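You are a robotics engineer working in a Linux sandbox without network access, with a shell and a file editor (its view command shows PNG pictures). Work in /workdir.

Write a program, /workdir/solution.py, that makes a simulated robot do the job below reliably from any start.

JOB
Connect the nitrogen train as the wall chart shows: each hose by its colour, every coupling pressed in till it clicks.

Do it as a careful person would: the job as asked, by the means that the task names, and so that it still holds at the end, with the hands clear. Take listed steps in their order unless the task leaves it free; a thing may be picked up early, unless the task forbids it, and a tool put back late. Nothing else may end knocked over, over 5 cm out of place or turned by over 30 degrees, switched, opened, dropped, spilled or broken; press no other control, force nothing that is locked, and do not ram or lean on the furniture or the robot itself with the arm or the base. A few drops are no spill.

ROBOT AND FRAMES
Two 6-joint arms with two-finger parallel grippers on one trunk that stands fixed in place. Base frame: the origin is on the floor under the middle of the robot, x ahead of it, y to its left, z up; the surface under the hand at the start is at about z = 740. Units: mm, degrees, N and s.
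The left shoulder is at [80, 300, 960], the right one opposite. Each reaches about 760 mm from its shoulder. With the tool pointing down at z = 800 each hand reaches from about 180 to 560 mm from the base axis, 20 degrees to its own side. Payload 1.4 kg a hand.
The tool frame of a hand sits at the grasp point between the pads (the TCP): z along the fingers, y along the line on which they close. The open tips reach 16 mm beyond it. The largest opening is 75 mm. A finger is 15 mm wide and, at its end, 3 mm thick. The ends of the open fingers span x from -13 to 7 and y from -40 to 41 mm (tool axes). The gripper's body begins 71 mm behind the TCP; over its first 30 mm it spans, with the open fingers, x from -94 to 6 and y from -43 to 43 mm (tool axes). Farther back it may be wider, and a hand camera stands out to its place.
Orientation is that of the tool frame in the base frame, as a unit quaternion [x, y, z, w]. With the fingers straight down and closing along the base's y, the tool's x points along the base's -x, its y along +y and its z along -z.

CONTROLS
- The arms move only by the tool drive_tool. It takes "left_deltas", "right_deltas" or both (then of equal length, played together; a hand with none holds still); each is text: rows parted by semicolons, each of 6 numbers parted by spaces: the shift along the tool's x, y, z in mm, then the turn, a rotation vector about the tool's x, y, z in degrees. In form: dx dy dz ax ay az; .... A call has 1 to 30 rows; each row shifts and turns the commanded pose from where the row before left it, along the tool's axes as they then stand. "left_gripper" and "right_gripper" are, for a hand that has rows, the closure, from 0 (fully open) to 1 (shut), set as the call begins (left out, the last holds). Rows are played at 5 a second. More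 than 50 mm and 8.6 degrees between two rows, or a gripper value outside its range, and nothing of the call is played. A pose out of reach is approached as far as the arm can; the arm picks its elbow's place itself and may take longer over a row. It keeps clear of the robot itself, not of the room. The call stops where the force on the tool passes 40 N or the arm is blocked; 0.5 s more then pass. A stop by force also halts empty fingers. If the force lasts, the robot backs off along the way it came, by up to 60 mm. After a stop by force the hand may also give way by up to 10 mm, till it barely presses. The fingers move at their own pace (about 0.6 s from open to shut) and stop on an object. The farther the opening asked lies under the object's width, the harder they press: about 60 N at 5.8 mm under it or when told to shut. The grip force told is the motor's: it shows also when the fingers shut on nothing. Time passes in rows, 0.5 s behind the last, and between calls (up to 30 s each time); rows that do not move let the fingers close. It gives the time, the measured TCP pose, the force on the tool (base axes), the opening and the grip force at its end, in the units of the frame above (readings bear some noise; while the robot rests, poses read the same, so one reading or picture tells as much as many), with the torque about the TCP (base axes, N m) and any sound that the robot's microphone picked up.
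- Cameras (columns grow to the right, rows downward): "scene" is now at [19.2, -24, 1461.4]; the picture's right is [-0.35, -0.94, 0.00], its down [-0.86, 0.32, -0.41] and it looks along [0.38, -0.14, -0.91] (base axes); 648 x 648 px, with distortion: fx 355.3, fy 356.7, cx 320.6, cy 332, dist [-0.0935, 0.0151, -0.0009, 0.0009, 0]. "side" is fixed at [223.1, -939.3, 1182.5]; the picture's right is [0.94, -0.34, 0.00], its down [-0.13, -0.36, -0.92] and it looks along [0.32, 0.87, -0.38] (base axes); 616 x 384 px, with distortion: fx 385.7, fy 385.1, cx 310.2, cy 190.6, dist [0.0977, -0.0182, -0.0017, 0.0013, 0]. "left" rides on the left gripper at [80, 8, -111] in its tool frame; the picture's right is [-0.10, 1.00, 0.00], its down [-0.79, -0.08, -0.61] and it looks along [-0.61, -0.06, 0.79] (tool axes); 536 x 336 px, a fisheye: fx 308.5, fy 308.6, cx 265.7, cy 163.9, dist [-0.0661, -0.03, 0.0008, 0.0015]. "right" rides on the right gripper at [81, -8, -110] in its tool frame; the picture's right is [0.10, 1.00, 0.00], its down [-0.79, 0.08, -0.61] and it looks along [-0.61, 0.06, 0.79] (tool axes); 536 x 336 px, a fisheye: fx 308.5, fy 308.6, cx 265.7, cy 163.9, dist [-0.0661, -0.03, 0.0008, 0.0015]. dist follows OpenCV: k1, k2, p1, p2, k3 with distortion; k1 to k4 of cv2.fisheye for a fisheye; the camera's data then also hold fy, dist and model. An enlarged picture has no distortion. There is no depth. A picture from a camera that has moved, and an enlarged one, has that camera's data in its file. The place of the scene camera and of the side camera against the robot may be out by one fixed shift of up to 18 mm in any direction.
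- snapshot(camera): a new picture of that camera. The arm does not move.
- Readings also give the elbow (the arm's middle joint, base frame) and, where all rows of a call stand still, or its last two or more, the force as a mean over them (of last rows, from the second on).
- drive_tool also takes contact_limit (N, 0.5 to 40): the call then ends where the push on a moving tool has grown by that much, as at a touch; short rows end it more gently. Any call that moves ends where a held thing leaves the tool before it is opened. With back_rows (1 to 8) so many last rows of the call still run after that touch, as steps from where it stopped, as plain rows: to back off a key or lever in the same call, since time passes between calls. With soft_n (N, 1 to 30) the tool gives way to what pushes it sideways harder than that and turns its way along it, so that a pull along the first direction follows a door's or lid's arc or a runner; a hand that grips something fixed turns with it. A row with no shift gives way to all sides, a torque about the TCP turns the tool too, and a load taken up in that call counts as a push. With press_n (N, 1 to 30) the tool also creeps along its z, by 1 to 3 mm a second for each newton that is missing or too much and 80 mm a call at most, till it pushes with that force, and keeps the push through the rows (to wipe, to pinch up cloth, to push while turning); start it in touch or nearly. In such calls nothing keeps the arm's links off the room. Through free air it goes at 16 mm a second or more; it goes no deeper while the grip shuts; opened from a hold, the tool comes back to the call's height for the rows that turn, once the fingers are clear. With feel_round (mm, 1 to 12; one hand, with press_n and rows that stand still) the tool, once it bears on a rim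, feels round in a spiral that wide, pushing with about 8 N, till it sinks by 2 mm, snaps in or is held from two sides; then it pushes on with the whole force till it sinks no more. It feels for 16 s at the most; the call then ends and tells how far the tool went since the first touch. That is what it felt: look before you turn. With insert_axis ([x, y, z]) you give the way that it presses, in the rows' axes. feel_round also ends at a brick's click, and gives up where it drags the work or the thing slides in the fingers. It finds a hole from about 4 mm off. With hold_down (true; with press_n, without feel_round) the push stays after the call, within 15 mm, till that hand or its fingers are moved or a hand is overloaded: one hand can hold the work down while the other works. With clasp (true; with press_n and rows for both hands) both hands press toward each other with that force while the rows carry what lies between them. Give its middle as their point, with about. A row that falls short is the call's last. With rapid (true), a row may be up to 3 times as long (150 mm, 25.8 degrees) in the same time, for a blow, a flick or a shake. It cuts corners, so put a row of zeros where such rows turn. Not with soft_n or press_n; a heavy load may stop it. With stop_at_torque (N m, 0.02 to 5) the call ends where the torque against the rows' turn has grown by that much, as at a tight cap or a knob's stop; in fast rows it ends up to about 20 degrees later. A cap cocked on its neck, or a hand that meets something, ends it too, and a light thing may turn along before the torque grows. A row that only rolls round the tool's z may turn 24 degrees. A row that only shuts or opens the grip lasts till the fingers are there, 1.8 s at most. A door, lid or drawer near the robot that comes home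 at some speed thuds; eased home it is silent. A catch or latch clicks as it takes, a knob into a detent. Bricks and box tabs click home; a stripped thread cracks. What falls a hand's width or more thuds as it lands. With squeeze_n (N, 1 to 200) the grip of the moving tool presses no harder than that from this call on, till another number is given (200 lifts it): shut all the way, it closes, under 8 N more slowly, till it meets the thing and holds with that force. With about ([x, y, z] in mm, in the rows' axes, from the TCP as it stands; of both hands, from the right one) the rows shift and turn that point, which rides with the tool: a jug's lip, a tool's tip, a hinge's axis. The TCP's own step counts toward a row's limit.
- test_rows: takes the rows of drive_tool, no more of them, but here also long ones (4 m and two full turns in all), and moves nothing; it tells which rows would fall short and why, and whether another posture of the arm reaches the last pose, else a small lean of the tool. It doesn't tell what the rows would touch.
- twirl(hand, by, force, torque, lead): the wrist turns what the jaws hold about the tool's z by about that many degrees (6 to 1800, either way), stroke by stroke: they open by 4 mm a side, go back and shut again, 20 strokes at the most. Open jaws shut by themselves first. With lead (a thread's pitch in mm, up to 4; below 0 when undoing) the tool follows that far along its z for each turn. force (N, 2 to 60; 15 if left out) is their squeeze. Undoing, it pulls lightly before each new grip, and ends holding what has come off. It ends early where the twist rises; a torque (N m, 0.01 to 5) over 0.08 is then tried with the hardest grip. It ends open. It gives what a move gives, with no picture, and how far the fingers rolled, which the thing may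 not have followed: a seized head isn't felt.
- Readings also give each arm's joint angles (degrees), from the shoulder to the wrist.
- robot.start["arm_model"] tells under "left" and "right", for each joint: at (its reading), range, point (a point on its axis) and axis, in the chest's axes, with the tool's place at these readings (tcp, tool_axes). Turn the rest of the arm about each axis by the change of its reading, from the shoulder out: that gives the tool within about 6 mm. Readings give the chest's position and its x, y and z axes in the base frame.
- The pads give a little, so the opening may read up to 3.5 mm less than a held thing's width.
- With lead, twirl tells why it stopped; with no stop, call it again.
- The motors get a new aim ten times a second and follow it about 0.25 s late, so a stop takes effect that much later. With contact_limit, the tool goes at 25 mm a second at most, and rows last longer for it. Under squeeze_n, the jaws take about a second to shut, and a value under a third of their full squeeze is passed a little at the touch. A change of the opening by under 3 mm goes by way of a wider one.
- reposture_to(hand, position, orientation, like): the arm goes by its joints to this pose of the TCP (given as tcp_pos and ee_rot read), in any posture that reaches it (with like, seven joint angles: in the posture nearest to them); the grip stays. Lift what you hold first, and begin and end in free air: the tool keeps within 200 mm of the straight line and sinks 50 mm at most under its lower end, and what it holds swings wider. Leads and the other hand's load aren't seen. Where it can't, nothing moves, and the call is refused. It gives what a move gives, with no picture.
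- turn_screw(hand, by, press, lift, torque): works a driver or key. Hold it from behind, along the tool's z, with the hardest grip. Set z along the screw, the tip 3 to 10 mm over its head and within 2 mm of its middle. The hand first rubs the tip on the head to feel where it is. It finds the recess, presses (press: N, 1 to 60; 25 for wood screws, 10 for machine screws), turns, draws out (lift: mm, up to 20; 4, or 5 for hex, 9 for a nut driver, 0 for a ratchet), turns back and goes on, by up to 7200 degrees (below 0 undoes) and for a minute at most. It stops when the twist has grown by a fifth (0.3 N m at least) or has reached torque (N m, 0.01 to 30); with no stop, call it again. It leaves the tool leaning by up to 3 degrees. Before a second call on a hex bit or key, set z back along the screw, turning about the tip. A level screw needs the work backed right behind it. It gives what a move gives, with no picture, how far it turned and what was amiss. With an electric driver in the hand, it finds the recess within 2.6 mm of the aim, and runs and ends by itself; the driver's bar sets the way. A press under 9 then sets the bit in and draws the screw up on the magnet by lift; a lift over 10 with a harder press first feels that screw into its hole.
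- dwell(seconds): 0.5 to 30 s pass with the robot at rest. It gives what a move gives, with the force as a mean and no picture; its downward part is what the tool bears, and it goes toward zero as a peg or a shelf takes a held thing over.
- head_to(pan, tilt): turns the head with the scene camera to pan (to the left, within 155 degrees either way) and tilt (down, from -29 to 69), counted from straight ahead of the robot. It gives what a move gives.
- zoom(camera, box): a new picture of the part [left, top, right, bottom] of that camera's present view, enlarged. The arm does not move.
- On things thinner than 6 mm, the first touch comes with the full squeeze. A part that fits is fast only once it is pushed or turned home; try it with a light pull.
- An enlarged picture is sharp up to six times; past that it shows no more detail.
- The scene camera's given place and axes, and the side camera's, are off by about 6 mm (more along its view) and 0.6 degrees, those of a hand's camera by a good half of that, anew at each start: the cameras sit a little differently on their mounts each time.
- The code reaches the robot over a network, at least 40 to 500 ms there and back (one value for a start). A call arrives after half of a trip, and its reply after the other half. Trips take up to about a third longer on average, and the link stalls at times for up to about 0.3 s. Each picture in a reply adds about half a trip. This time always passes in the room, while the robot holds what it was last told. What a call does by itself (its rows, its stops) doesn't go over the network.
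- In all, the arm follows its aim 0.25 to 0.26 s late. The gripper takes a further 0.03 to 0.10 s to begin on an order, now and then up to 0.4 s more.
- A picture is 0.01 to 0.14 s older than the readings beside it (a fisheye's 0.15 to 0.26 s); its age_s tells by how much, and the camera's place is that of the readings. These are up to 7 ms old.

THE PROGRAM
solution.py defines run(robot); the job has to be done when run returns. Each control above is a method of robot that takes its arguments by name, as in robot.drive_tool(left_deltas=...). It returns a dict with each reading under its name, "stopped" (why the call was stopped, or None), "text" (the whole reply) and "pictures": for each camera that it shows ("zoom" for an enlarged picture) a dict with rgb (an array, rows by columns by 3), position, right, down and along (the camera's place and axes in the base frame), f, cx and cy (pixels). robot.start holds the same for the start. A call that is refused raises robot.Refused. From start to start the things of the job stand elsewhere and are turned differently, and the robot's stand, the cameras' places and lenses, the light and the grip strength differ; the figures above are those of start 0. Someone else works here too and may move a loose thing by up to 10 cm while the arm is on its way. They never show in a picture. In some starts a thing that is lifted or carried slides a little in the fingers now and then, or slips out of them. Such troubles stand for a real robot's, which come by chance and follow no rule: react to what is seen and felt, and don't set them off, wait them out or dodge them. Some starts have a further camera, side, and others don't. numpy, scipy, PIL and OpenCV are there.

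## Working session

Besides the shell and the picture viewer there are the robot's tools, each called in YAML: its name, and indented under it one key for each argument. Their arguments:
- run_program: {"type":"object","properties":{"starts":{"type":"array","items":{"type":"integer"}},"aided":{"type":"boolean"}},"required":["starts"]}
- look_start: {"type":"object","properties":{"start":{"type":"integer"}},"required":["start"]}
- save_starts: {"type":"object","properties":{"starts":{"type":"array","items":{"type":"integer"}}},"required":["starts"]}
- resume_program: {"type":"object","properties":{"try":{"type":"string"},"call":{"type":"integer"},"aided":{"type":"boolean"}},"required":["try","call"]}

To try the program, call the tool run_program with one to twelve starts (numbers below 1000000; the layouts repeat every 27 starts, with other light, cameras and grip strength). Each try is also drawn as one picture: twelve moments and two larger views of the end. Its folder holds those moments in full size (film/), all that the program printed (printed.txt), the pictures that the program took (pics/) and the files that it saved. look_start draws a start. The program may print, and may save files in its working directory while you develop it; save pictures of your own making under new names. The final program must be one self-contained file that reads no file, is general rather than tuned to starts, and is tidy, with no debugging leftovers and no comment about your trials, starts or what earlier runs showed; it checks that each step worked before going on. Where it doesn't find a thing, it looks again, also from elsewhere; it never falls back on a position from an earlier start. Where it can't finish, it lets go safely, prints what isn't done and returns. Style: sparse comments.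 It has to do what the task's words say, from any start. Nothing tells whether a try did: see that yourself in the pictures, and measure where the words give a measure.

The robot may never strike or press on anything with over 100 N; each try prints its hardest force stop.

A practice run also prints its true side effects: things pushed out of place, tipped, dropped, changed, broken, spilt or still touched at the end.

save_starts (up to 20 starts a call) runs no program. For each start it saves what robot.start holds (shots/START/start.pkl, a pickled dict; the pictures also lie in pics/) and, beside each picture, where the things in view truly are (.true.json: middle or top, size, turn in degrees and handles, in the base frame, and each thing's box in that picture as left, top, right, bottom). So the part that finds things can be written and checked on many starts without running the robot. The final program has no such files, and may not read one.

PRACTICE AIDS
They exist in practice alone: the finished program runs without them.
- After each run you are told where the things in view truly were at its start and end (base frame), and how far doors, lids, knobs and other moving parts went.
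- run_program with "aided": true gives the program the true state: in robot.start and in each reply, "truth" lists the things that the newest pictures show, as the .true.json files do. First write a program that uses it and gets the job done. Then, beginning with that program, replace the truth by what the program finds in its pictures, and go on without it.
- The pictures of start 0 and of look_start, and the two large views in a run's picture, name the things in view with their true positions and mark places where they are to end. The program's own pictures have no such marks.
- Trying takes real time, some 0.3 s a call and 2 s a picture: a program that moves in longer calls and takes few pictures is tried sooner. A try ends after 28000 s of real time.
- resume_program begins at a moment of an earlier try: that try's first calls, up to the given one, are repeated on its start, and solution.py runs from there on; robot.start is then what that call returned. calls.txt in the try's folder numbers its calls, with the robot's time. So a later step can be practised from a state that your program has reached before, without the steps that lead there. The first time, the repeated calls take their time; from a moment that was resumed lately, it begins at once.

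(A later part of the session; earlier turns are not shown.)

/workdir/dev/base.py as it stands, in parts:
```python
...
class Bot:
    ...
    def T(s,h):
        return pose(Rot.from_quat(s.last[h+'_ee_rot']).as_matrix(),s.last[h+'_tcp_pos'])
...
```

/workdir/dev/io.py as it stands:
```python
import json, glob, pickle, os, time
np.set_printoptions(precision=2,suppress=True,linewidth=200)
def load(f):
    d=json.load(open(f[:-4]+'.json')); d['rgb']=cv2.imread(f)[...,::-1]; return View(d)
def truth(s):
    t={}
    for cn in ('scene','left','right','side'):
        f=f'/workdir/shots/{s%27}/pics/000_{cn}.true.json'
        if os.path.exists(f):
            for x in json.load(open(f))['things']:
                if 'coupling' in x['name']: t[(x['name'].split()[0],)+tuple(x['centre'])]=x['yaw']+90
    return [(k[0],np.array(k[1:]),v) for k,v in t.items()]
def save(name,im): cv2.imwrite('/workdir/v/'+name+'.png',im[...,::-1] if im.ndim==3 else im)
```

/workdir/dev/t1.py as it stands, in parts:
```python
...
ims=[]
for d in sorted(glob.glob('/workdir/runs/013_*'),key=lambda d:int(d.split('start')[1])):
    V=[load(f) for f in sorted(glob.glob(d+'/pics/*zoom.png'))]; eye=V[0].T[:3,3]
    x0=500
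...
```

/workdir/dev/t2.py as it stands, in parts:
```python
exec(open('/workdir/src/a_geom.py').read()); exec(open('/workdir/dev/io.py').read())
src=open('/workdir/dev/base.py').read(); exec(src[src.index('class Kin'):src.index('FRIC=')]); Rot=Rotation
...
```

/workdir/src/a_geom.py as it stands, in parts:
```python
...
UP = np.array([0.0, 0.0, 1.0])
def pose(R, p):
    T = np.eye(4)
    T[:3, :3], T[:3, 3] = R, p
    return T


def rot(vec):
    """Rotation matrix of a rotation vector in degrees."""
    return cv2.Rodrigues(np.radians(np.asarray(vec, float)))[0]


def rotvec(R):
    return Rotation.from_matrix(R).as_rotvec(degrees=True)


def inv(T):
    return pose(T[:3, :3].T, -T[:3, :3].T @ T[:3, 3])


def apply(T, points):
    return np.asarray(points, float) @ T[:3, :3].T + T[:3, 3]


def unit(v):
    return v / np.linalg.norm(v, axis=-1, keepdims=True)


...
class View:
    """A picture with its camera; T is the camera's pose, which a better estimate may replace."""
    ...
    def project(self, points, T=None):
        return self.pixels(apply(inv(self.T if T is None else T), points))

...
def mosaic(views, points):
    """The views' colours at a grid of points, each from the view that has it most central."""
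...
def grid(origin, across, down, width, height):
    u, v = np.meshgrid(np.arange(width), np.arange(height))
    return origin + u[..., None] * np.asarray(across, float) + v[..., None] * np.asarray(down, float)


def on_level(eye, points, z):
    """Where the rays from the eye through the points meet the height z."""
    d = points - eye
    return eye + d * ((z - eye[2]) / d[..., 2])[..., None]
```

```bash
cd /workdir; python3 -c "
import numpy as np
np.set_printoptions(precision=2,suppress=True,linewidth=200)
for s in (5,6):
    a=np.load(f'runs/015_start{s}/fr.npy'); c=a[:,:1]*np.tile([.6,1,-1,1,1,1],2)
    print(np.c_[a[:,0],a[:,1:13]] if s==5 else np.c_[a[:,0],c-a[:,1:13]][::3])
"
```

```text
[[ 0.   -0.17 -0.03 -0.05  0.05 -0.22 -0.09 -0.17 -0.1   0.07 -0.11 -0.18 -0.14]
 [ 0.2  -0.1  -0.02 -0.07  0.08 -0.06 -0.07 -0.03 -0.09  0.04 -0.03 -0.1  -0.01]
 [ 0.4  -0.1  -0.02 -0.07  0.08 -0.06 -0.07  0.02 -0.03 -0.02  0.05  0.01  0.02]
 [ 0.6   0.03  0.09 -0.14  0.43  0.05  0.28  0.27 -0.04  0.05  0.01  0.3   0.43]
 [ 0.8   0.03  0.33 -0.17  0.34  0.18  0.37  0.28 -0.02  0.03  0.03  0.31  0.44]
 [ 1.    0.3   0.44 -0.55  0.84  0.65  0.48  0.34  0.    0.15 -0.19  0.22  0.38]
 [ 1.2   0.47  0.55 -0.78  0.98  0.77  0.61  0.7   0.39 -0.08  0.16  0.86  0.67]
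 [ 1.4   0.45  0.75 -0.74  0.94  0.68  0.51  0.71  0.38 -0.11  0.2   0.86  0.69]
 [ 1.6   0.62  1.32 -1.11  1.22  1.03  1.21  0.9   0.82 -0.68  0.79  1.19  1.39]
 [ 1.4   0.6   1.31 -1.14  1.25  1.01  1.19  0.89  0.79 -0.66  0.8   1.18  1.38]
 [ 1.2   0.51  1.27 -1.16  1.3   0.96  1.12  0.88  0.8  -0.68  0.8   1.18  1.37]
 [ 1.    0.38  1.23 -1.16  1.08  0.95  1.09  0.86  0.76 -0.63  0.76  1.13  1.22]
 [ 0.8   0.36  1.21 -1.11  0.77  0.83  0.97  0.72  0.72 -0.46  0.53  1.26  1.15]
 [ 0.6   0.37  1.21 -1.08  0.74  0.84  0.98  0.72  0.72 -0.46  0.53  1.26  1.15]
 [ 0.4   0.34  1.19 -0.86  0.55  0.93  0.92  0.64  0.68 -0.42  0.49  1.22  1.07]
 [ 0.2   0.32  1.04 -0.7   0.44  0.93  0.89  0.55  0.68 -0.5   0.57  0.96  0.93]
 [ 0.    0.26  0.73 -0.62  0.57  0.59  0.33  0.57  0.7  -0.29  0.49  0.97  0.87]
 [-0.2   0.06  0.56  0.08 -0.25  0.13  0.16  0.47  0.63 -0.29  0.52  0.91  0.78]
 [-0.4  -0.06  0.54  0.07 -0.21  0.2   0.14  0.06  0.48 -0.13  0.36 -0.1   0.02]
 [-0.6  -0.02  0.33  0.11 -0.42  0.17  0.16 -0.02  0.37 -0.01  0.22 -0.08 -0.09]
 [-0.8  -0.17  0.04  0.24 -0.69 -0.29 -0.46 -0.15  0.13  0.27  0.03 -0.27 -0.32]
 [-1.   -0.17 -0.27  0.3  -0.57 -0.16 -0.51 -0.19 -0.11  0.48 -0.4  -0.23 -0.36]
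 [-1.2  -0.19 -0.28  0.31 -0.58 -0.18 -0.53 -0.21 -0.1   0.49 -0.43 -0.24 -0.38]
 [-1.4  -0.73 -0.69  0.46 -0.56 -1.18 -1.07 -0.5  -0.63  1.2  -1.05 -0.85 -1.21]
 [-1.6  -0.75 -0.85  0.78 -0.71 -1.19 -1.08 -0.5  -0.6   1.13 -0.93 -0.72 -1.11]
 [-1.4  -0.74 -0.85  0.81 -0.75 -1.19 -1.08 -0.5  -0.6   1.13 -0.92 -0.72 -1.11]
 [-1.   -0.56 -0.77  0.86 -1.22 -1.02 -0.99 -0.45 -0.63  1.19 -0.92 -0.69 -1.06]
 [-0.6  -0.45 -0.76  0.86 -0.86 -0.95 -0.75 -0.42 -0.66  1.23 -0.6  -0.7  -0.82]
 [-0.2  -0.27 -0.74  0.81 -0.67 -0.57 -0.84 -0.15 -0.5   1.12 -0.55 -0.55 -0.57]
 [ 0.2   0.01 -0.65  0.55 -0.28 -0.09 -0.11 -0.14 -0.6   1.11 -0.64 -0.36 -0.55]
 [ 0.6  -0.05  0.13  0.14 -0.19 -0.19 -0.09  0.08 -0.24  0.11  0.11 -0.21 -0.23]
 [ 1.    0.66  0.49 -0.36  0.29  1.    0.56  0.46  0.14 -0.37  0.74  0.47  0.81]
 [ 1.4   0.69  0.7  -0.51  0.58  0.94  0.88  0.41  0.39 -0.32  0.69  0.35  0.74]
 [-1.6  -0.43 -0.81  1.08 -1.01 -0.82 -1.4  -0.36 -0.43  1.12 -1.13 -0.99 -1.26]
 [ 1.6   0.75  0.77 -1.02  1.41  1.01  1.2   0.66  0.67 -0.57  0.9   1.08  1.2 ]
 [ 0.    0.36  0.59 -0.57  0.51  0.34  0.15  0.36  0.69 -0.3   0.48  0.31  0.25]
 [ 0.    0.34  0.58 -0.53  0.48  0.33  0.13  0.38  0.73 -0.34  0.57  0.4   0.25]]
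[[ 0.    0.02 -0.02 -0.01  0.03  0.01  0.02  0.13  0.09  0.04 -0.08  0.07  0.12]
 [ 0.6   0.26  0.51 -0.5   0.32  0.5   0.28  0.31  0.63 -0.59  0.66  0.27  0.43]
 [ 1.2   0.34  0.72 -0.87  0.63  0.61  0.62  0.35  0.92 -0.68  0.49  0.52  0.56]
 [ 1.4   0.26  0.22 -0.21  0.09  0.47  0.45  0.22  0.45 -0.12 -0.08  0.49 -0.09]
 [ 0.8   0.   -0.36  0.29 -0.28 -0.09 -0.05  0.02 -0.09  0.4  -0.4   0.03 -0.39]
 [ 0.2  -0.1  -0.69  0.62 -0.68 -0.21 -0.19 -0.23 -0.71  0.99 -0.99 -0.6  -0.87]
 [-0.4  -0.35 -0.81  0.73 -0.97 -0.57 -0.74 -0.23 -1.07  0.5  -0.58 -0.55 -0.78]
 [-1.   -0.51 -0.61  0.49 -0.95 -0.76 -0.51 -0.16 -1.2   0.6  -0.84 -0.56 -0.93]
 [-1.6  -0.29 -0.66  0.39 -0.73 -0.74 -0.72 -0.15 -1.25  0.73 -0.7  -0.7  -0.74]
 [-0.6  -0.02  0.36 -0.41 -0.1  -0.05  0.06  0.05 -0.25 -0.28  0.3   0.09  0.17]
 [ 0.6   0.03  0.41 -0.77  0.63  0.09  0.07  0.33  0.79 -1.13  1.06  0.5   0.63]
 [-1.6  -0.29 -0.66  0.28  0.05 -0.45 -0.3  -0.16 -0.94 -0.11  0.04 -0.15 -0.14]
 [ 0.   -0.54 -0.75  0.27 -0.26 -0.68 -0.34 -0.22 -0.62  0.13  0.16 -0.24 -0.23]]
```

```bash
cd /workdir; cat runs/008_start0/printed.txt | cut -c1-260; echo; cat runs/009_start0/printed.txt | cut -c1-200; sed -n 1,60p dev/e7.py
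```

```text
2 left at [379.6 148.7 956.2] err [-0.4 -1.3  6.2] [-0.8 -0.2 -0.6] F [0.7, 0.7, 0.5] w 33.3 {'time': 3.4}
3 left at [391.1 120.9 813.8] err [ 2.7  1.5 -3.2] [ 0.1 -0.1  1. ] F [-0.6, -1.0, 2.4] w 33.3 {'time': 5.2}
4 left at [400.6 122.2 778.1] err [-7.8  2.8 -3.9] [ 1.1  0.7 -0.2] F [-3.0, 1.3, 2.1] w 33.3 {'time': 6.5}
5 left at [409.2 119.1 777.7] err [ 0.8 -0.3  0.7] [ 0.3 -0.1  0.1] F [-2.5, 1.8, 1.9] w 33.3 {'time': 7.3}
[412.6 118.1 774.3] [-1.2, -0.4, 1.2]
[412.  118.  770.6] [-0.6, -0.7, 1.9]
[409.  119.2 765.6] [0.6, -0.7, 1.8]
[407.5 120.4 759.3] [1.0, -0.4, 1.6]
[407.1 120.3 756.8] [-4.8, 1.1, 9.5]
STOP stopped in row 1 (left hand): the force on the tool passed its limit at 40 N (the readings are from after the stop); the commanded pose is now the measured one
24.5 0.0 [([434.0, 165.0, 747.0], -105.0, 91), ([422.0, 122.0, 747.0], -102.0, 91)]
15 left at [400.5 120.3 804.9] err [ 2.1  0.9 -2.1] [-0.1 -0.5 -0. ] F [2.0, -0.5, -2.6] w 24.5 {'time': 17.4, 'stops so far': '1, the hardest at 40 N'}
[([434.0, 165.0, 747.0], -105.0, 91), ([422.0, 122.0, 747.0], -102.0, 91)]
18 left at [369.9 -56.9 824.7] err [-2.6  0.1  5.2] [-0.8  0.5 -0.7] F [-1.9, 4.5, 0.3] w 24.5 {'time': 21.2, 'stops so far': '1, the hardest at 40 N'}
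[([434.0, 165.0, 747.0], -105.0, 91), ([422.0, 122.0, 747.0], -102.0, 91)]
19 left at [387.9 -56.3 787.7] err [-4.6  0.7 -1.8] [0.5 0.9 0.4] F [-3.2, 3.7, 0.6] w 24.5 {'time': 22.8, 'stops so far': '1, the hardest at 40 N'}
[([434.0, 165.0, 747.0], -105.0, 91), ([422.0, 122.0, 747.0], -102.0, 91)]
20 left at [406.2 -59.4 791. ] err [-1.3 -2.4  1.5] [ 0.2 -0.5  0.2] F [-3.1, 3.1, 0.6] w 24.5 {'time': 24.3, 'stops so far': '1, the hardest at 40 N'}
[([434.0, 165.0, 747.0], -105.0, 91), ([422.0, 122.0, 747.0], -102.0, 91)]
[([434.0, 165.0, 747.0], -105.0, 91), ([422.0, 122.0, 747.0], -102.0, 91)]

   2 0 err [-0.5 -2.2  0.5] [-0.2  0.1  0.1] F [0.7, 0.7, 0.6]
   3 0 err [-0.2 -0.2 -0.8] [-0.2 -0.   0.2] F [-0.1, -0.4, 2.3]
   4 0 err [-1.8 -1.2  0.3] [ 0.   0.2 -0. ] F [-2.6, 2.0, 2.1]
   5 1 err [ 0.1  0.3 -1.1] [0.1 0.3 0. ] F [-2.5, 0.7, 1.9]
   6 0 err [-0.4 -0.6  0. ] [-0.  -0.1 -0. ] F [0.4, 0.6, 1.8]
   7 1 err [-0.6  1.4 -0.9] [ 0.3  0.1 -0.1] F [-1.6, 0.0, 1.5]
   8 2 err [-0.6  0.  -0.1] [ 0.1  0.1 -0.1] F [-0.2, 0.8, -0.7]
15.0 60.5 [([434.0, 165.0, 747.0], -105.0, 91), ([421.0, 119.0, 748.0], -103.0, 91)]
   11 0 err [-1.1  1.  -1.7] [-0.   0.4 -0.2] F [1.3, 0.6, -3.3]
[([434.0, 165.0, 748.0], -105.0, 90), ([411.0, 121.0, 793.0], -103.0, 90)]
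   14 0 err [-1.1  1.   0.1] [ 0.2  0.4 -0.5] F [-2.4, 4.5, 0.0]
[([388.0, 104.0, 748.0], -55.0, 87), ([389.0, -50.0, 806.0], -88.0, 91)]
   15 0 err [-1.5  1.6 -0.1] [ 0.4  0.2 -0.1] F [-1.7, 2.2, 0.5]
   16 1 err [ 1.9 -1.7  1.9] [-0.6 -0.5  0. ] F [-1.9, 2.6, 1.2]
   17 2 err [-1.4 -1.1 -0.2] [-0.1  0.1 -0.1] F [0.3, 0.4, -0.2]
   18 3 err [ 0.1  0.8 -0.6] [ 0.3  0.2 -0.2] F [-0.2, 0.4, 1.2]
   19 4 err [ 0.  -2.5  0.6] [-0.4 -0.3 -0. ] F [1.5, -1.3, -1.5]
[([388.0, 103.0, 748.0], -55.0, 87), ([410.0, -54.0, 776.0], -88.0, 92)]
   20 0 err [-1.7  3.3 -0.6] [ 0.4  0.2 -0.1] F [-2.2, 2.4, 0.3]
   21 1 err [-1.6 -0.6  0.1] [ 0.3  0.1 -0.2] F [-2.2, 2.9, 0.3]
   22 2 err [-1.2  2.1 -1.9] [ 0.2  0.1 -0.2] F [0.1, -1.1, 0.6]
   23 3 err [-2.8  3.7 -4.3] [0.6 0.6 0.2] F [-1.3, 2.5, 1.0]
   24 4 err [ 1.8 -1.5  0.6] [-0.2 -0.1 -0.1] F [-1.4, 2.3, -1.2]
[([388.0, 103.0, 748.0], -51.0, 87), ([430.0, -54.0, 777.0], -88.0, 91)] 15.0
def run(robot):
    b=Bot(robot); st=robot.start
    s=int(__import__('os').getcwd().split('start')[-1]); X,Y={0:(460,213),5:(556,276),6:(503,419)}[s]
    A={h:Arm(b,h,st) for h in ('left','right')}
    rng=np.random.default_rng(s)
    for h,sg in (('left',1),('right',-1)): A[h].go(pose(tool_R(sg*45,5),[210,sg*460,1030]),tries=1)
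    b.call('head_to',pan=-8,tilt=58)
    c=b.call('snapshot',camera='scene')['pictures']['scene']
    for y in (Y-60,Y-350,Y-640):
        u=project(c,[X-70,y,760])[0]; w=c['f']*0.23
        b.call('zoom',camera='scene',box=[int(u[0]-w),int(u[1]-w),int(u[0]+w),int(u[1]+w)])
    for h,sg in (('left',1),('right',-1)):
        A[h].go(pose(tool_R(0,30),[380,sg*300,950]),tries=1,grip=0.5)
        for i in range(12):
            y=sg*(rng.uniform(0,380)); y=np.clip(y,Y-730,Y+30)
            yaw=rng.uniform(-45,45) if i%3 else 0; tilt=42 if i%4 else 25
            x=rng.uniform(350,X-(60 if tilt==42 and yaw==0 else 105)); z=rng.uniform(800,860)
            r=A[h].go(pose(tool_R(yaw,tilt),[x,y,z]),tries=1)
            b.call('snapshot',camera=h)
        A[h].go(pose(tool_R(0,30),[380,sg*300,950]),tries=1)
        A[h].go(pose(tool_R(sg*45,5),[210,sg*460,1030]),tries=1)
    b.save()
```

```bash
cd /workdir
cat > src/b_row.py <<'EOF'


PORT_Z, PITCH, HALF_GAP = 782.0, 135.0, 26.0
RING_R, HOLE_R, BOX_HALF = 9.7, 3.75, 54.0


class Trouble(Exception):
    """A step did not work."""


def ring_peaks(views, points, least):
    """Centres and scores of the port rings on a grid of points with 0.5 mm spacing."""
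    image, seen = mosaic(views, points)
    r = np.hypot(*np.mgrid[-24:25, -24:25]) / 2
    ring = np.clip((RING_R - r) * 2 + 0.5, 0, 1) * np.clip((r - HOLE_R) * 2 + 0.5, 0, 1)
    m = cv2.matchTemplate(image.min(2).astype(np.float32), ring.astype(np.float32), cv2.TM_CCOEFF_NORMED)
    m[~ndimage.minimum_filter(seen, 41)[24:-24, 24:-24]] = 0
    centres, scores = [], []
    for i, j in np.argwhere(((m == ndimage.maximum_filter(m, 31)) & (m > least))[1:-1, 1:-1]) + 1:
        di, dj = (0.5 * (a - b) / min(a + b - 2 * m[i, j], -1e-6)
                  for a, b in ((m[i - 1, j], m[i + 1, j]), (m[i, j - 1], m[i, j + 1])))
        centres.append(points[i + 24, j + 24] + di * (points[1, 0] - points[0, 0]) + dj * (points[0, 1] - points[0, 0]))
        scores.append(m[i, j])
    return np.reshape(centres, (-1, 3)), np.array(scores)


class Row:
    """The row of boxes. Its frame has x into the faces, y along them to the left and z as the base."""

    def __init__(self, views):
        eye = views[0].T[:3, 3]
        spots = self.first_look(views, eye)
        self.box = np.r_[0, np.cumsum(np.maximum(np.round((-np.diff(spots[:, 1]) - 5) / PITCH), 0))].astype(int)
        self.box = np.r_[0, np.cumsum(-np.diff(spots[:, 1]) > 67)]
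        side = np.array([(np.sum(self.box[i:] == b) - np.sum(self.box[:i + 1] == b)) for i, b in enumerate(self.box)])
        self.y = side * HALF_GAP - self.box * PITCH
        flat = np.c_[0 * self.y, self.y]

        def misfit(p):
            c, s = np.cos(p[2]), np.sin(p[2])
            return (flat @ [[c, s], [-s, c]] + p[:2] - eye[:2] - p[3] * (spots[:, :2] - eye[:2])).ravel()

        fit = least_squares(misfit, [spots[0, 0], spots[0, 1], 0, 1])
        if np.abs(fit.fun).max() > 4 or abs(fit.x[3] - 1) > 0.05:
            raise Trouble("the ports do not form a regular row")
        self.T = pose(rot([0, 0, np.degrees(fit.x[2])]), [fit.x[0], fit.x[1], 0])
        self.eye_lift = (fit.x[3] - 1) * (eye[2] - PORT_Z)
        self.ports = apply(self.T, np.c_[flat, np.full(len(flat), PORT_Z)])
        self.inward, self.left = self.T[:3, 0], self.T[:3, 1]
        self.yaw = np.degrees(fit.x[2])

    @staticmethod
    def first_look(views, eye):
        """The rings from left to right, by the camera's given place."""
        plane = grid(np.array([510.0, 600, 960]), [0, -0.5, 0], [0, 0, -0.5], 2600, 700)
        spots, scores = ring_peaks(views, plane, 0.6)
        if len(spots) < 4:
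            raise Trouble("the ports are not in view")
        best = on_level(eye, spots[np.argsort(-scores)[:7]], PORT_Z)
        slope, x0 = np.polyfit(best[:, 1], best[:, 0], 1)
        plane = grid(np.array([x0 + 600 * slope, 600, PORT_Z + 30]), unit(np.array([slope, 1, 0])) * -0.5,
                     [0, 0, -0.5], 2600, 120)
        spots, _ = ring_peaks(views, plane, 0.72)
        if len(spots) < 4:
            raise Trouble("the ports are not in view")
        return on_level(eye, spots[np.argsort(-spots[:, 1])], PORT_Z)

    def face(self, y, z, width, height, step=0.5, depth=0.0):
        """A grid on the faces' plane from its upper left corner, in the row's frame."""
        return grid(apply(self.T, [depth, y, z]), -step * self.left, -step * UP, int(width / step), int(height / step))

    def ahead(self, points):
        """How far points lie in front of the faces."""
        return (self.T[:3, 3] - points) @ self.inward
EOF
sed -i '/np.maximum(np.round((-np.diff/d' src/b_row.py
cat > dev/t4.py <<'EOF'
for f in ('src/a_geom.py','src/b_row.py','dev/io.py'): exec(open('/workdir/'+f).read())
ims=[]
for d in sorted(glob.glob('/workdir/runs/013_*'),key=lambda d:int(d.split('start')[1])):
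    s=int(d.split('start')[1]); V=[load(f) for f in sorted(glob.glob(d+'/pics/*zoom.png'))]
    t=time.time(); row=Row(V); print(s,row.T[:2,3],row.yaw,row.eye_lift,row.y,time.time()-t)
    for v in V: v.T[2,3]+=row.eye_lift
    P=grid(apply(row.T,[30,150,747.5]),-row.left*1.25,-row.inward*1.25,800,290)
    im,ok=mosaic(V,P)
    for y in row.y: cv2.circle(im,(int((150-y)/1.25),24),3,(255,0,255),-1)
    cv2.putText(im,str(s),(5,20),0,.7,(255,255,0),2); ims.append(im)
save('a',np.vstack([np.hstack(ims[i:i+2]) for i in range(0,12,2)]))
EOF
python3 dev/t4.py
```

```text
0 [465.64 202.58] -0.13919475204408074 0.022587910340604766 [  26.  -26. -135. -244. -296. -379. -431. -514. -566. -675.] 0.5844583511352539
1 [502.95 293.24] 0.3495164699085643 -9.13706047549726 [  26.  -26. -135. -244. -296. -379. -431. -514. -566. -675.] 0.45960450172424316
2 [528.23 322.24] -0.6645091363406707 7.355042805715228 [  26.  -26. -135. -244. -296. -379. -431. -514. -566. -675.] 0.4469320774078369
4 [480.03 347.23] -0.196967277906865 13.644990334099598 [  26.  -26. -135. -244. -296. -379. -431. -514. -566. -675.] 0.4383537769317627
5 [552.77 246.18] -0.21947177807786683 -7.200171113463648 [  26.  -26. -135. -244. -296. -379. -431. -514. -566. -675.] 0.5611605644226074Traceback (most recent call last):
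  File "/workdir/dev/t4.py", line 5, in <module>
    t=time.time(); row=Row(V); print(s,row.T[:2,3],row.yaw,row.eye_lift,row.y,time.time()-t)
                       ~~~^^^
  File "<string>", line 44, in __init__
Trouble: the ports do not form a regular row
```

```bash
cd /workdir; cat > /tmp/x.py <<'EOF'
for f in ('src/a_geom.py','src/b_row.py','dev/io.py'): exec(open('/workdir/'+f).read())
for s in (6,8,11,16,19,20,21):
    V=[load(f) for f in sorted(glob.glob(f'/workdir/runs/013_start{s}/pics/*zoom.png'))]
    sp=Row.first_look(V,V[0].T[:3,3]); print(s,sp[:,0].round(),sp[0,1],-np.diff(sp[:,1]).round())
EOF
python3 /tmp/x.py
```

```text
6 [502. 503. 503. 503. 503. 503. 503. 503. 503.] 419.2413847870096 [161. 109.  52.  83.  52.  83.  52. 109.]
8 [467. 467. 468. 469. 470. 470. 471. 471. 472. 473.] 320.9446744740372 [ 51. 108. 108.  52.  83.  52.  83.  52. 109.]
11 [565. 565. 564. 563. 563. 562. 562. 562. 561. 560.] 272.471162908541 [ 53. 111. 111.  53.  84.  53.  84.  53. 110.]
16 [453. 453. 454. 455. 455. 456. 456. 457. 457. 458.] 212.6317265920833 [ 51. 107. 107.  51.  81.  51.  82.  51. 107.]
19 [519. 518. 517. 516. 516. 515. 515. 514. 514. 513.] 313.2306580585124 [ 52. 109. 109.  52.  83.  52.  83.  52. 109.]
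20 [557. 556. 556. 555. 555. 554. 554. 553. 553. 553.] 267.11299647540045 [ 52. 110. 109.  52.  83.  52.  82.  51. 107.]
21 [455. 455. 455. 455. 455. 455. 455. 455. 455. 455.] 321.7452551875938 [ 52. 109. 109.  52.  83.  52.  83.  52. 109.]
```

```bash
cd /workdir; cat > /tmp/x.py <<'EOF'
for f in ('src/a_geom.py','src/b_row.py','dev/io.py'): exec(open('/workdir/'+f).read())
V=[load(f) for f in sorted(glob.glob(f'/workdir/runs/013_start6/pics/*zoom.png'))]
P=grid(np.array([503,500,850.]),[0,-.5,0],[0,0,-.5],1700,240)
print(ring_peaks(V,P,.5)); save('a',mosaic(V,P)[0])
EOF
python3 /tmp/x.py
```

```text
(array([[ 503.  ,  -38.33,  781.76],
       [ 503.  , -121.45,  781.85],
       [ 503.  , -173.49,  781.97],
       [ 503.  , -282.57,  782.08],
       [ 503.  ,  258.34,  781.35],
       [ 503.  ,  149.01,  781.45],
       [ 503.  ,   96.91,  781.61],
       [ 503.  ,   13.72,  781.64],
       [ 503.  ,  419.85,  780.97]]), array([0.95, 0.94, 0.96, 0.94, 0.95, 0.94, 0.96, 0.93, 0.74], dtype=float32))
```

View /workdir/v/a.png

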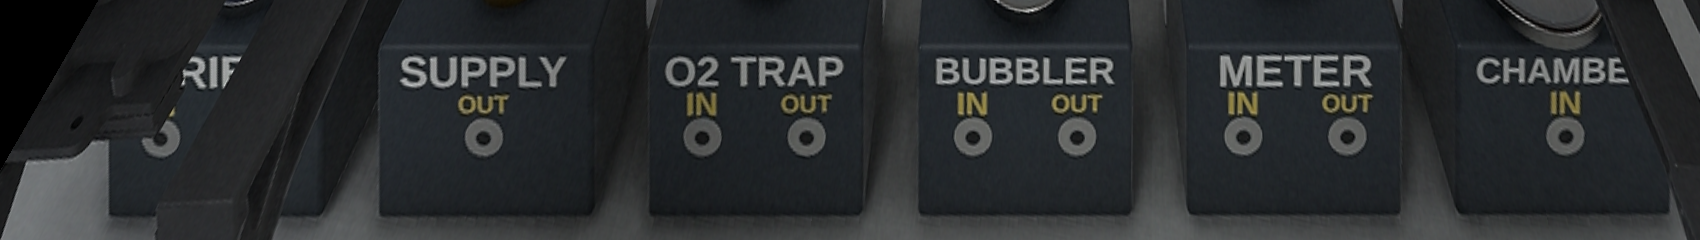

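```bash
cd /workdir; grep -l test_rows dev/*.py runs/*/solution.py; for f in $(grep -l test_rows runs/*/solution.py); do d=$(dirname $f); echo $d; cut -c1-330 $d/printed.txt | head -24; done; python3 - <<'EOF'
import pickle,glob
for f in glob.glob('/workdir/runs/0*/log.pkl'):
    for n,k,r in pickle.load(open(f,'rb')):
        if n=='drive_tool' and ('out of reach' in r['text'] or r['stopped']): print(f[14:25],{a:b for a,b in r.items() if not a.startswith(('left_','right_','truth','text','chest','head'))})
EOF
```

```text
dev/e2.py
runs/003_start0/solution.py
runs/005_start0/solution.py
runs/003_start0
3.13.15 (main, Aug  5 2026, 12:25:43) [GCC 15.3.0] /workdir/runs/003_start0
12.3.0
time: 1.2
left_tcp_pos: [306.7, 297.5, 1032.7]
left_ee_rot: [0.005, 1.0, -0.006, 0.004]
left_force: [0.2, -0.5, -0.4]
left_wrist_torque: [0.01, -0.02, -0.02]
left_gripper_width: 75.0
left_gripper_force: 0.1
left_joint angles: [0.2, 4.7, 0.0, 87.6, 87.2, 89.3, -0.4]
left_elbow: [101.9, 300.1, 1223.0]
right_tcp_pos: [279.5, -280.6, 1033.8]
right_ee_rot: [-0.001, 1.0, 0.006, 0.009]
right_force: [1.1, -0.2, 0.3]
right_wrist_torque: [-0.01, 0.02, 0.02]
right_gripper_width: 75.0
right_gripper_force: 0.0
right_joint angles: [3.9, -1.6, 0.0, 93.7, 86.8, 89.4, 3.8]
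right_elbow: [71.8, -298.8, 1224.0]
chest position: [0.1, 0.0, 960.1]
chest axes: [[1.0, 0.0, 0.0], [0.0, 1.0, 0.0], [0.0, 0.0, 1.0]]
head pan, tilt: [-10.0, 54.9] []
taken
5.68 times; it has an f, cx and cy of its own {'position': array([  38.6,  -14.8, 1476.2]), 'right': array([-0.1727, -0.985 ,  0.    ]), 'down': array([-0.8061,  0.1414, -0.5747]), 'along': array([ 0.566 , -0.0993, -0.8184]), 'f': 2018.1, 'cx': 1119.9, 'cy': 194.1, 'age_s': 0.045, 'rgb': (648, 648, 3)}
runs/005_start0
left 300 0 .............
left 300 20 BBB..........
left 300 30 BBBB.........
left 300 40 BBBB.........
left 300 45 BBBB.........
left 300 50 xxxx.........
left 150 0 .............
left 150 20 BBB..........
left 150 30 BBBB.........
left 150 40 BBBB.........
left 150 45 BBBB.........
left 150 50 BBB..........
left hand would fall short: row 2, 3 (row 2: joint 4 at its end (1 is at the shoulder); short by 57.0 mm and 0.0 degrees; another posture of the arm reaches the last pose)
left 0 0 xxxxxxxxxxxxx
left 0 20 BBB..........
left 0 30 BBBB.........
left 0 40 BBBB.........
left 0 45 BBBB.........
left 0 50 BBB..........
left hand would fall short: row 3, 4, 5 (row 3: joint 4 at its end (1 is at the shoulder); short by 148.0 mm and 0.0 degrees; no clear posture reaches the last pose from here; it does with the tool turned by [-15.0, 0.0, 0.0] degrees about the base axes)
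left -100 0 xxxxxxxxxxxxx
left hand would fall short: row 3, 4 (row 3: joint 4 at its end (1 is at the shoulder); short by 51.0 mm and 2.0 degrees; another posture of the arm reaches the last pose)
left -100 20 xxxxxxxxxxxxx
left hand would fall short: row 3 (row 3: the arm can't take that pose from this posture; short by 4.0 mm and 0.0 degrees; another posture of the arm reaches the last pose)
014_start6/ {'stopped': None, 'time': 0.9, 'left hand out of reach, approached as far as the arm can': 'row 1 (row 1: joint 4 at its end (1 is at the shoulder); short by 28.0 mm and 6.0 degrees)', "left joints allow a turn about the tool's z of": [0.0, 0.0]}
008_start0/ {'stopped': 'stopped in row 1 (left hand): the force on the tool passed its limit at 40 N (the readings are from after the stop); the commanded pose is now the measured one', 'time': 15.2, "left joints allow a turn about the tool's z of": [130.0, -110.0], 'stops so far': '1, the hardest at 40 N', 'stopped in row 1 (left hand)': 'the force on the tool passed its limit at 40 N (the readings are from after the stop); the commanded pose is now the measured one'}
013_start6/ {'stopped': None, 'time': 0.9, 'left hand out of reach, approached as far as the arm can': 'row 1 (row 1: joint 4 at its end (1 is at the shoulder); short by 26.0 mm and 6.0 degrees)', "left joints allow a turn about the tool's z of": [0.0, 0.0], "right joints allow a turn about the tool's z of": [120.0, -120.0]}
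012_start0/ {'stopped': 'stopped in row 7 (left hand): the arm was blocked; the commanded pose is now the measured one', 'time': 49.0, "left joints allow a turn about the tool's z of": [160.0, -70.0], 'stops so far': 1, 'stopped in row 7 (left hand)': 'the arm was blocked; the commanded pose is now the measured one'}
012_start0/ {'stopped': 'stopped in row 30 (left hand): the arm was blocked; the commanded pose is now the measured one', 'time': 56.2, "left joints allow a turn about the tool's z of": [160.0, -70.0], 'stops so far': 2, 'stopped in row 30 (left hand)': 'the arm was blocked; the commanded pose is now the measured one'}
012_start0/ {'stopped': 'stopped in row 30 (left hand): the arm was blocked; the commanded pose is now the measured one', 'time': 63.4, "left joints allow a turn about the tool's z of": [160.0, -70.0], 'stops so far': 3, 'stopped in row 30 (left hand)': 'the arm was blocked; the commanded pose is now the measured one'}
007_start0/ {'stopped': None, 'time': 6.4, 'left hand out of reach, approached as far as the arm can': "row 2 (row 2: the arm would meet the robot's body; short by 10.0 mm and 0.0 degrees)", "left joints allow a turn about the tool's z of": [160.0, -70.0]}
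007_start0/ {'stopped': None, 'time': 7.2, 'left hand out of reach, approached as far as the arm can': "row 1 (row 1: the arm would meet the robot's body; short by 15.0 mm and 0.0 degrees)", "left joints allow a turn about the tool's z of": [160.0, -70.0]}
007_start0/ {'stopped': None, 'time': 9.2, 'left hand out of reach, approached as far as the arm can': "row 3 (row 3: the arm would meet the robot's body; short by 3.0 mm and 0.0 degrees)", "left joints allow a turn about the tool's z of": [160.0, -70.0]}
007_start0/ {'stopped': None, 'time': 11.3, 'left hand out of reach, approached as far as the arm can': "row 1 (row 1: the arm would meet the robot's body; short by 3.0 mm and 0.0 degrees)", "left joints allow a turn about the tool's z of": [160.0, -70.0]}
007_start0/ {'stopped': None, 'time': 13.5, 'left hand out of reach, approached as far as the arm can': "row 1 (row 1: the arm would meet the robot's body; short by 3.0 mm and 0.0 degrees)", "left joints allow a turn about the tool's z of": [160.0, -70.0]}
007_start0/ {'stopped': None, 'time': 16.8, 'left hand out of reach, approached as far as the arm can': "row 1 (row 1: the arm would meet the robot's body; short by 10.0 mm and 0.0 degrees)", "left joints allow a turn about the tool's z of": [160.0, -70.0]}
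010_start0/ {'stopped': 'stopped in row 5 (left hand): it sank and bears again, or is held from two sides; the commanded pose is now the measured one', 'time': 37.2, "left joints allow a turn about the tool's z of": [160.0, -80.0], 'the left tool went since the first touch': [8.2, 0.9, -0.3], 'stopped in row 5 (left hand)': 'it sank and bears again, or is held from two sides; the commanded pose is now the measured one'}
004_start0/ {'stopped': "stopped in row 4 (left hand): the force on the tool changed by as much as was asked; the commanded pose now lies on the row's line, as far along as the tool got", 'time': 13.4, "left joints allow a turn about the tool's z of": [130.0, -110.0], 'stopped in row 4 (left hand)': "the force on the tool changed by as much as was asked; the commanded pose now lies on the row's line, as far along as the tool got"}
```

```bash
cd /workdir; cut -c1-220 runs/012_start0/printed.txt | head -50; cat dev/e6.py; cut -c1-250 runs/011_start0/printed.txt | head -30
```

```text
3 [422.7 -60.7 794.9] [-0.36 -0.25 -0.02] F [-2.9, 2.0, -1.2] [-0.01, 0.06, -0.04] ([438.0, -57.0, 781.0], -88.0, 92) {'time': 34.2}
6 [425.  -60.  795.4] [-0.49 -0.36  0.3 ] F [-3.2, 1.1, -1.5] [0.01, 0.13, -0.06] ([439.0, -57.0, 781.0], -88.0, 92) {'time': 36.1}
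9 [428.9 -59.6 795.7] [-0.72 -0.61  0.59] F [-7.6, 2.3, -3.1] [-0.07, 0.12, -0.02] ([442.0, -57.0, 781.0], -88.0, 92) {'time': 38.2}
12 [431.3 -58.7 796. ] [-0.72 -0.87  0.59] F [-9.9, 0.5, -3.1] [-0.03, 0.17, 0.01] ([443.0, -57.0, 781.0], -88.0, 92) {'time': 40.3}
15 [433.8 -57.7 796.7] [-0.42 -0.62  0.45] F [-14.2, 0.4, -0.5] [0.06, 0.2, -0.01] ([445.0, -57.0, 781.0], -89.0, 91) {'time': 42.4}
18 [438.2 -57.1 796.9] [-0.72 -1.13  0.59] F [-14.8, 0.7, -1.1] [-0.01, 0.25, -0.05] ([448.0, -57.0, 781.0], -89.0, 92) {'time': 44.4, 'heard': 'snap'}
21 [439.7 -56.  797.5] [-0.4  -0.62  0.09] F [-22.5, 2.8, -0.8] [-0.06, 0.2, -0.02] ([448.0, -57.0, 782.0], -89.0, 91) {'time': 46.5}
STOP stopped in row 7 (left hand): the arm was blocked; the commanded pose is now the measured one
RESYNC {'stopped': 'stopped in row 7 (left hand): the arm was blocked; the commanded pose is now the measured one', 'time': 49.0, 'stops so far': 1, 'stopped in row 7 (left hand)': 'the arm was blocked; the commanded pos
24 [434.2 -59.  796.1] [-0.95  1.45 -1.35] F [-1.5, -0.4, -0.2] [-0.04, 0.07, -0.02] ([448.0, -57.0, 782.0], -90.0, 90) {'stopped': 'stopped in row 7 (left hand): the arm was blocked; the commanded pose is now the measur
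STOP stopped in row 30 (left hand): the arm was blocked; the commanded pose is now the measured one
RESYNC {'stopped': 'stopped in row 30 (left hand): the arm was blocked; the commanded pose is now the measured one', 'time': 56.2, 'stops so far': 2, 'stopped in row 30 (left hand)': 'the arm was blocked; the commanded p
27 [434.2 -58.8 796.4] [-2.71  1.56 -0.93] F [-0.4, 1.3, -3.5] [-0.01, 0.06, -0.06] ([448.0, -57.0, 782.0], -90.0, 89) {'stopped': 'stopped in row 30 (left hand): the arm was blocked; the commanded pose is now the measur
STOP stopped in row 30 (left hand): the arm was blocked; the commanded pose is now the measured one
RESYNC {'stopped': 'stopped in row 30 (left hand): the arm was blocked; the commanded pose is now the measured one', 'time': 63.4, 'stops so far': 3, 'stopped in row 30 (left hand)': 'the arm was blocked; the commanded p
30 [433.9 -58.8 796. ] [-4.14  0.69 -0.74] F [0.3, -1.2, -1.2] [-0.02, 0.08, -0.07] ([448.0, -57.0, 782.0], -90.0, 90) {'stopped': 'stopped in row 30 (left hand): the arm was blocked; the commanded pose is now the measur
15 [437.9 -56.7 797.5] [-1.06 -0.72  0.21] F [-15.4, 3.5, -4.9] [-0.03, 0.25, -0.18] ([448.0, -57.0, 782.0], -90.0, 90) {'time': 68.4, 'stops so far': 3}
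0 [433.8 -59.3 796. ] [-0.52  0.25 -0.57] F [-3.6, 1.8, -0.4] [-0.09, 0.02, -0.08] ([448.0, -57.0, 782.0], -90.0, 90) {'time': 73.0, 'stops so far': 3}
[([389.0, 102.0, 748.0], -47.0, 86), ([448.0, -57.0, 782.0], -90.0, 90)]
   18 0 err [ 3.6  4.7 -1.2] [ 0.82 -1.74  1.06] F [2.2, -2.7, -0.4]
[([388.0, 102.0, 748.0], -47.0, 86), ([448.0, -56.0, 782.0], -90.0, 90)]
   21 0 err [-5.3 -1.2  7. ] [ 0.88 -2.21  1.21] F [2.4, -1.1, 1.1]
[([388.0, 102.0, 748.0], -47.0, 86), ([448.0, -56.0, 782.0], -90.0, 90)]
def project(c,P):
    X=(np.atleast_2d(P)-c['position'])@np.array([c['right'],c['down'],c['along']]).T
    x=X[:,:2]/X[:,2:]; r2=(x**2).sum(1)[:,None]; k=c['dist']
    x=x*(1+k[0]*r2+k[1]*r2**2)
    return x*[c['f'],c['fy']]+[c['cx'],c['cy']]
def run(robot):
    b=Bot(robot); rows={}
    for h,s in (('left',1),('right',-1)):
        rows[h]=b.rows(b.T(h),pose(tool_R(s*55,5),[200,s*500,1030]))
    n=max(len(v) for v in rows.values())
    b.call('drive_tool',**{h+'_deltas':'; '.join(' '.join(f'{x:.3f}' for x in r) for r in v+[np.zeros(6)]*(n-len(v))) for h,v in rows.items()})
    b.call('head_to',pan=-8,tilt=58)
    c=b.call('snapshot',camera='scene')['pictures']['scene']
    for y in (260,-80,-420):
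        u=project(c,[410,y,760])[0]; w=c['f']*0.26
        b.call('zoom',camera='scene',box=[int(u[0]-w),int(u[1]-w),int(u[0]+w),int(u[1]+w)])
    b.save()
0 [414.1 -59.3 790.3] F [-0.9, 1.0, -0.5] [0.02, -0.03, 0.01] dq [0.17 0.23 0.16 0.92 0.38 0.2 ] tau [-0.04  0.47  0.62  0.33  0.03 -0.05] ([430.0, -55.0, 777.0], -88.0, 91)
10 [422.3 -60.8 794.4] F [-3.0, 2.7, 0.9] [-0.02, -0.04, 0.08] dq [ 0.44 -0.58  0.8   0.57  0.47  0.29] tau [ 0.02  0.18  1.09  0.74  0.12 -0.05] ([437.0, -57.0, 781.0], -88.0, 92)
15 [423.5 -60.5 794.5] F [-3.5, 3.7, 1.3] [-0.05, -0.11, 0.07] dq [ 0.68 -0.93  1.18  1.02  0.23  0.24] tau [-0.15  0.1   1.29  0.88  0.23 -0.08] ([439.0, -57.0, 781.0], -89.0, 91)
20 [424.6 -60.2 794.8] F [-5.7, 3.9, 1.7] [-0.06, -0.09, 0.08] dq [ 0.91 -1.3   1.52  1.59 -0.    0.32] tau [ 0.55  0.16  1.7   1.19  0.03 -0.07] ([439.0, -57.0, 782.0], -89.0, 91)
25 [427.6 -59.9 795. ] F [-5.6, 2.8, 2.2] [-0.02, -0.09, 0.1] dq [ 1.04 -1.35  1.36  2.34 -0.02  0.25] tau [ 0.89 -0.21  1.25  0.99 -0.03 -0.03] ([442.0, -57.0, 782.0], -89.0, 90)
30 [428.8 -59.3 795.6] F [-9.2, 4.4, 4.2] [-0.01, -0.17, 0.1] dq [ 1.26 -1.65  1.43  3.3  -0.22  0.11] tau [ 1.58 -0.66  1.83  1.56 -0.06 -0.1 ] ([443.0, -57.0, 782.0], -90.0, 90)
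35 [429.5 -59.2 795.5] F [-8.5, 5.2, 5.6] [-0.03, -0.16, 0.09] dq [ 1.62 -1.92  1.74  3.86 -0.15  0.13] tau [ 1.04 -1.33  1.45  1.49  0.16 -0.13] ([443.0, -56.0, 782.0], -90.0, 90)
40 [430.4 -58.9 795.8] F [-11.7, 5.0, 5.9] [0.0, -0.2, 0.12] dq [ 1.89 -2.18  1.87  4.72 -0.28  0.02] tau [ 2.23 -1.18  2.    1.91 -0.14 -0.12] ([443.0, -56.0, 782.0], -91.0, 89)
30 [429.9 -59.4 795.8] F [-5.0, -1.5, 5.7] [0.07, -0.06, 0.07] dq [ 1.09 -1.06 -0.09  4.9  -0.65 -0.84] tau [ 2.28 -2.46 -1.    0.   -0.31  0.08] ([444.0, -56.0, 782.0], -91.0, 90)
20 [428.9 -60.1 794.7] F [-1.5, -1.0, 4.3] [0.08, -0.02, -0.01] dq [ 0.57 -0.53  0.05  2.42 -0.06 -0.82] tau [ 0.92 -2.04 -1.19 -0.28 -0.   -0.02] ([444.0, -57.0, 781.0], -90.0, 91)
10 [427.1 -61.9 794.3] F [0.7, -0.9, 1.9] [0.06, 0.05, -0.06] dq [-0.02  0.03 -0.28  0.62 -0.1  -0.87] tau [ 0.14 -1.05 -0.9  -0.34  0.03 -0.04] ([444.0, -57.0, 781.0], -89.0, 92)
[[-6.32 -1.81 -3.82 -2.36  1.81 -0.01]
 [-6.41  2.26  4.78  2.94  2.14 -0.77]
 [-0.   -8.58 -5.29 -1.57  0.91  0.01]
 [ 0.    0.78  0.78  0.78  0.54 -0.67]
 [ 0.    0.62  0.62  0.62 -0.67  0.02]
 [-1.    0.    0.    0.    0.51  0.74]]
```

```bash
cd /workdir; cat > /tmp/x.py <<'EOF'
for f in ('src/a_geom.py','dev/io.py'): exec(open('/workdir/'+f).read())
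rows=[]
for s in (0,5,6):
  r=[]
  for h in ('left','right'):
    V=[load(f) for f in sorted(glob.glob(f'/workdir/runs/014_start{s}/pics/*{h}.png'))[1:]]
    g=np.max([v.rgb for v in V],0); 
    st=pickle.load(open(f'/workdir/shots/{s}/start.pkl','rb')); T=pose(Rotation.from_quat(st[h+'_ee_rot']).as_matrix(),st[h+'_tcp_pos'])
    v=View(st['pictures'][h]); M=inv(T)@v.T; print(s,h,M[:3,3],rotvec(M[:3,:3]),v.f,v.c,v.dist,v.rgb.shape)
    im=cv2.resize(g[100:200,180:380],None,fx=4,fy=4,interpolation=cv2.INTER_CUBIC)
    for p in ([7,19,16],[7,-19,16],[7,22,16],[7,-22,16],[-13,19,16],[-13,-19,16],[0,0,0]):
        u=(v.project(np.array(p,float),M)-[180,100]+.5)*4; cv2.circle(im,(int(u[0]),int(u[1])),2,(255,0,0),-1)
    r.append(im)
  rows.append(np.hstack(r))
save('a',np.vstack(rows))
EOF
python3 /tmp/x.py
```

```text
0 left [  80.81    8.06 -110.86] [-28.47 -31.42  91.75] [308.5 308.6] [265.7 163.9] [-0.07 -0.03  0.    0.  ] (336, 536, 3)
0 right [  81.34   -7.84 -110.47] [-30.63 -27.66  81.06] [308.5 308.6] [265.7 163.9] [-0.07 -0.03  0.    0.  ] (336, 536, 3)
5 left [  80.77    6.86 -110.81] [-28.42 -31.4   91.82] [308.5 308.6] [265.7 163.9] [-0.07 -0.03  0.    0.  ] (336, 536, 3)
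5 right [  80.63   -8.03 -111.13] [-30.43 -27.71  81.09] [308.5 308.6] [265.7 163.9] [-0.07 -0.03  0.    0.  ] (336, 536, 3)
6 left [  80.      6.87 -110.86] [-28.31 -31.2   91.78] [308.5 308.6] [265.7 163.9] [-0.07 -0.03  0.    0.  ] (336, 536, 3)
6 right [  80.39   -8.19 -111.21] [-30.48 -27.55  81.23] [308.5 308.6] [265.7 163.9] [-0.07 -0.03  0.    0.  ] (336, 536, 3)
```

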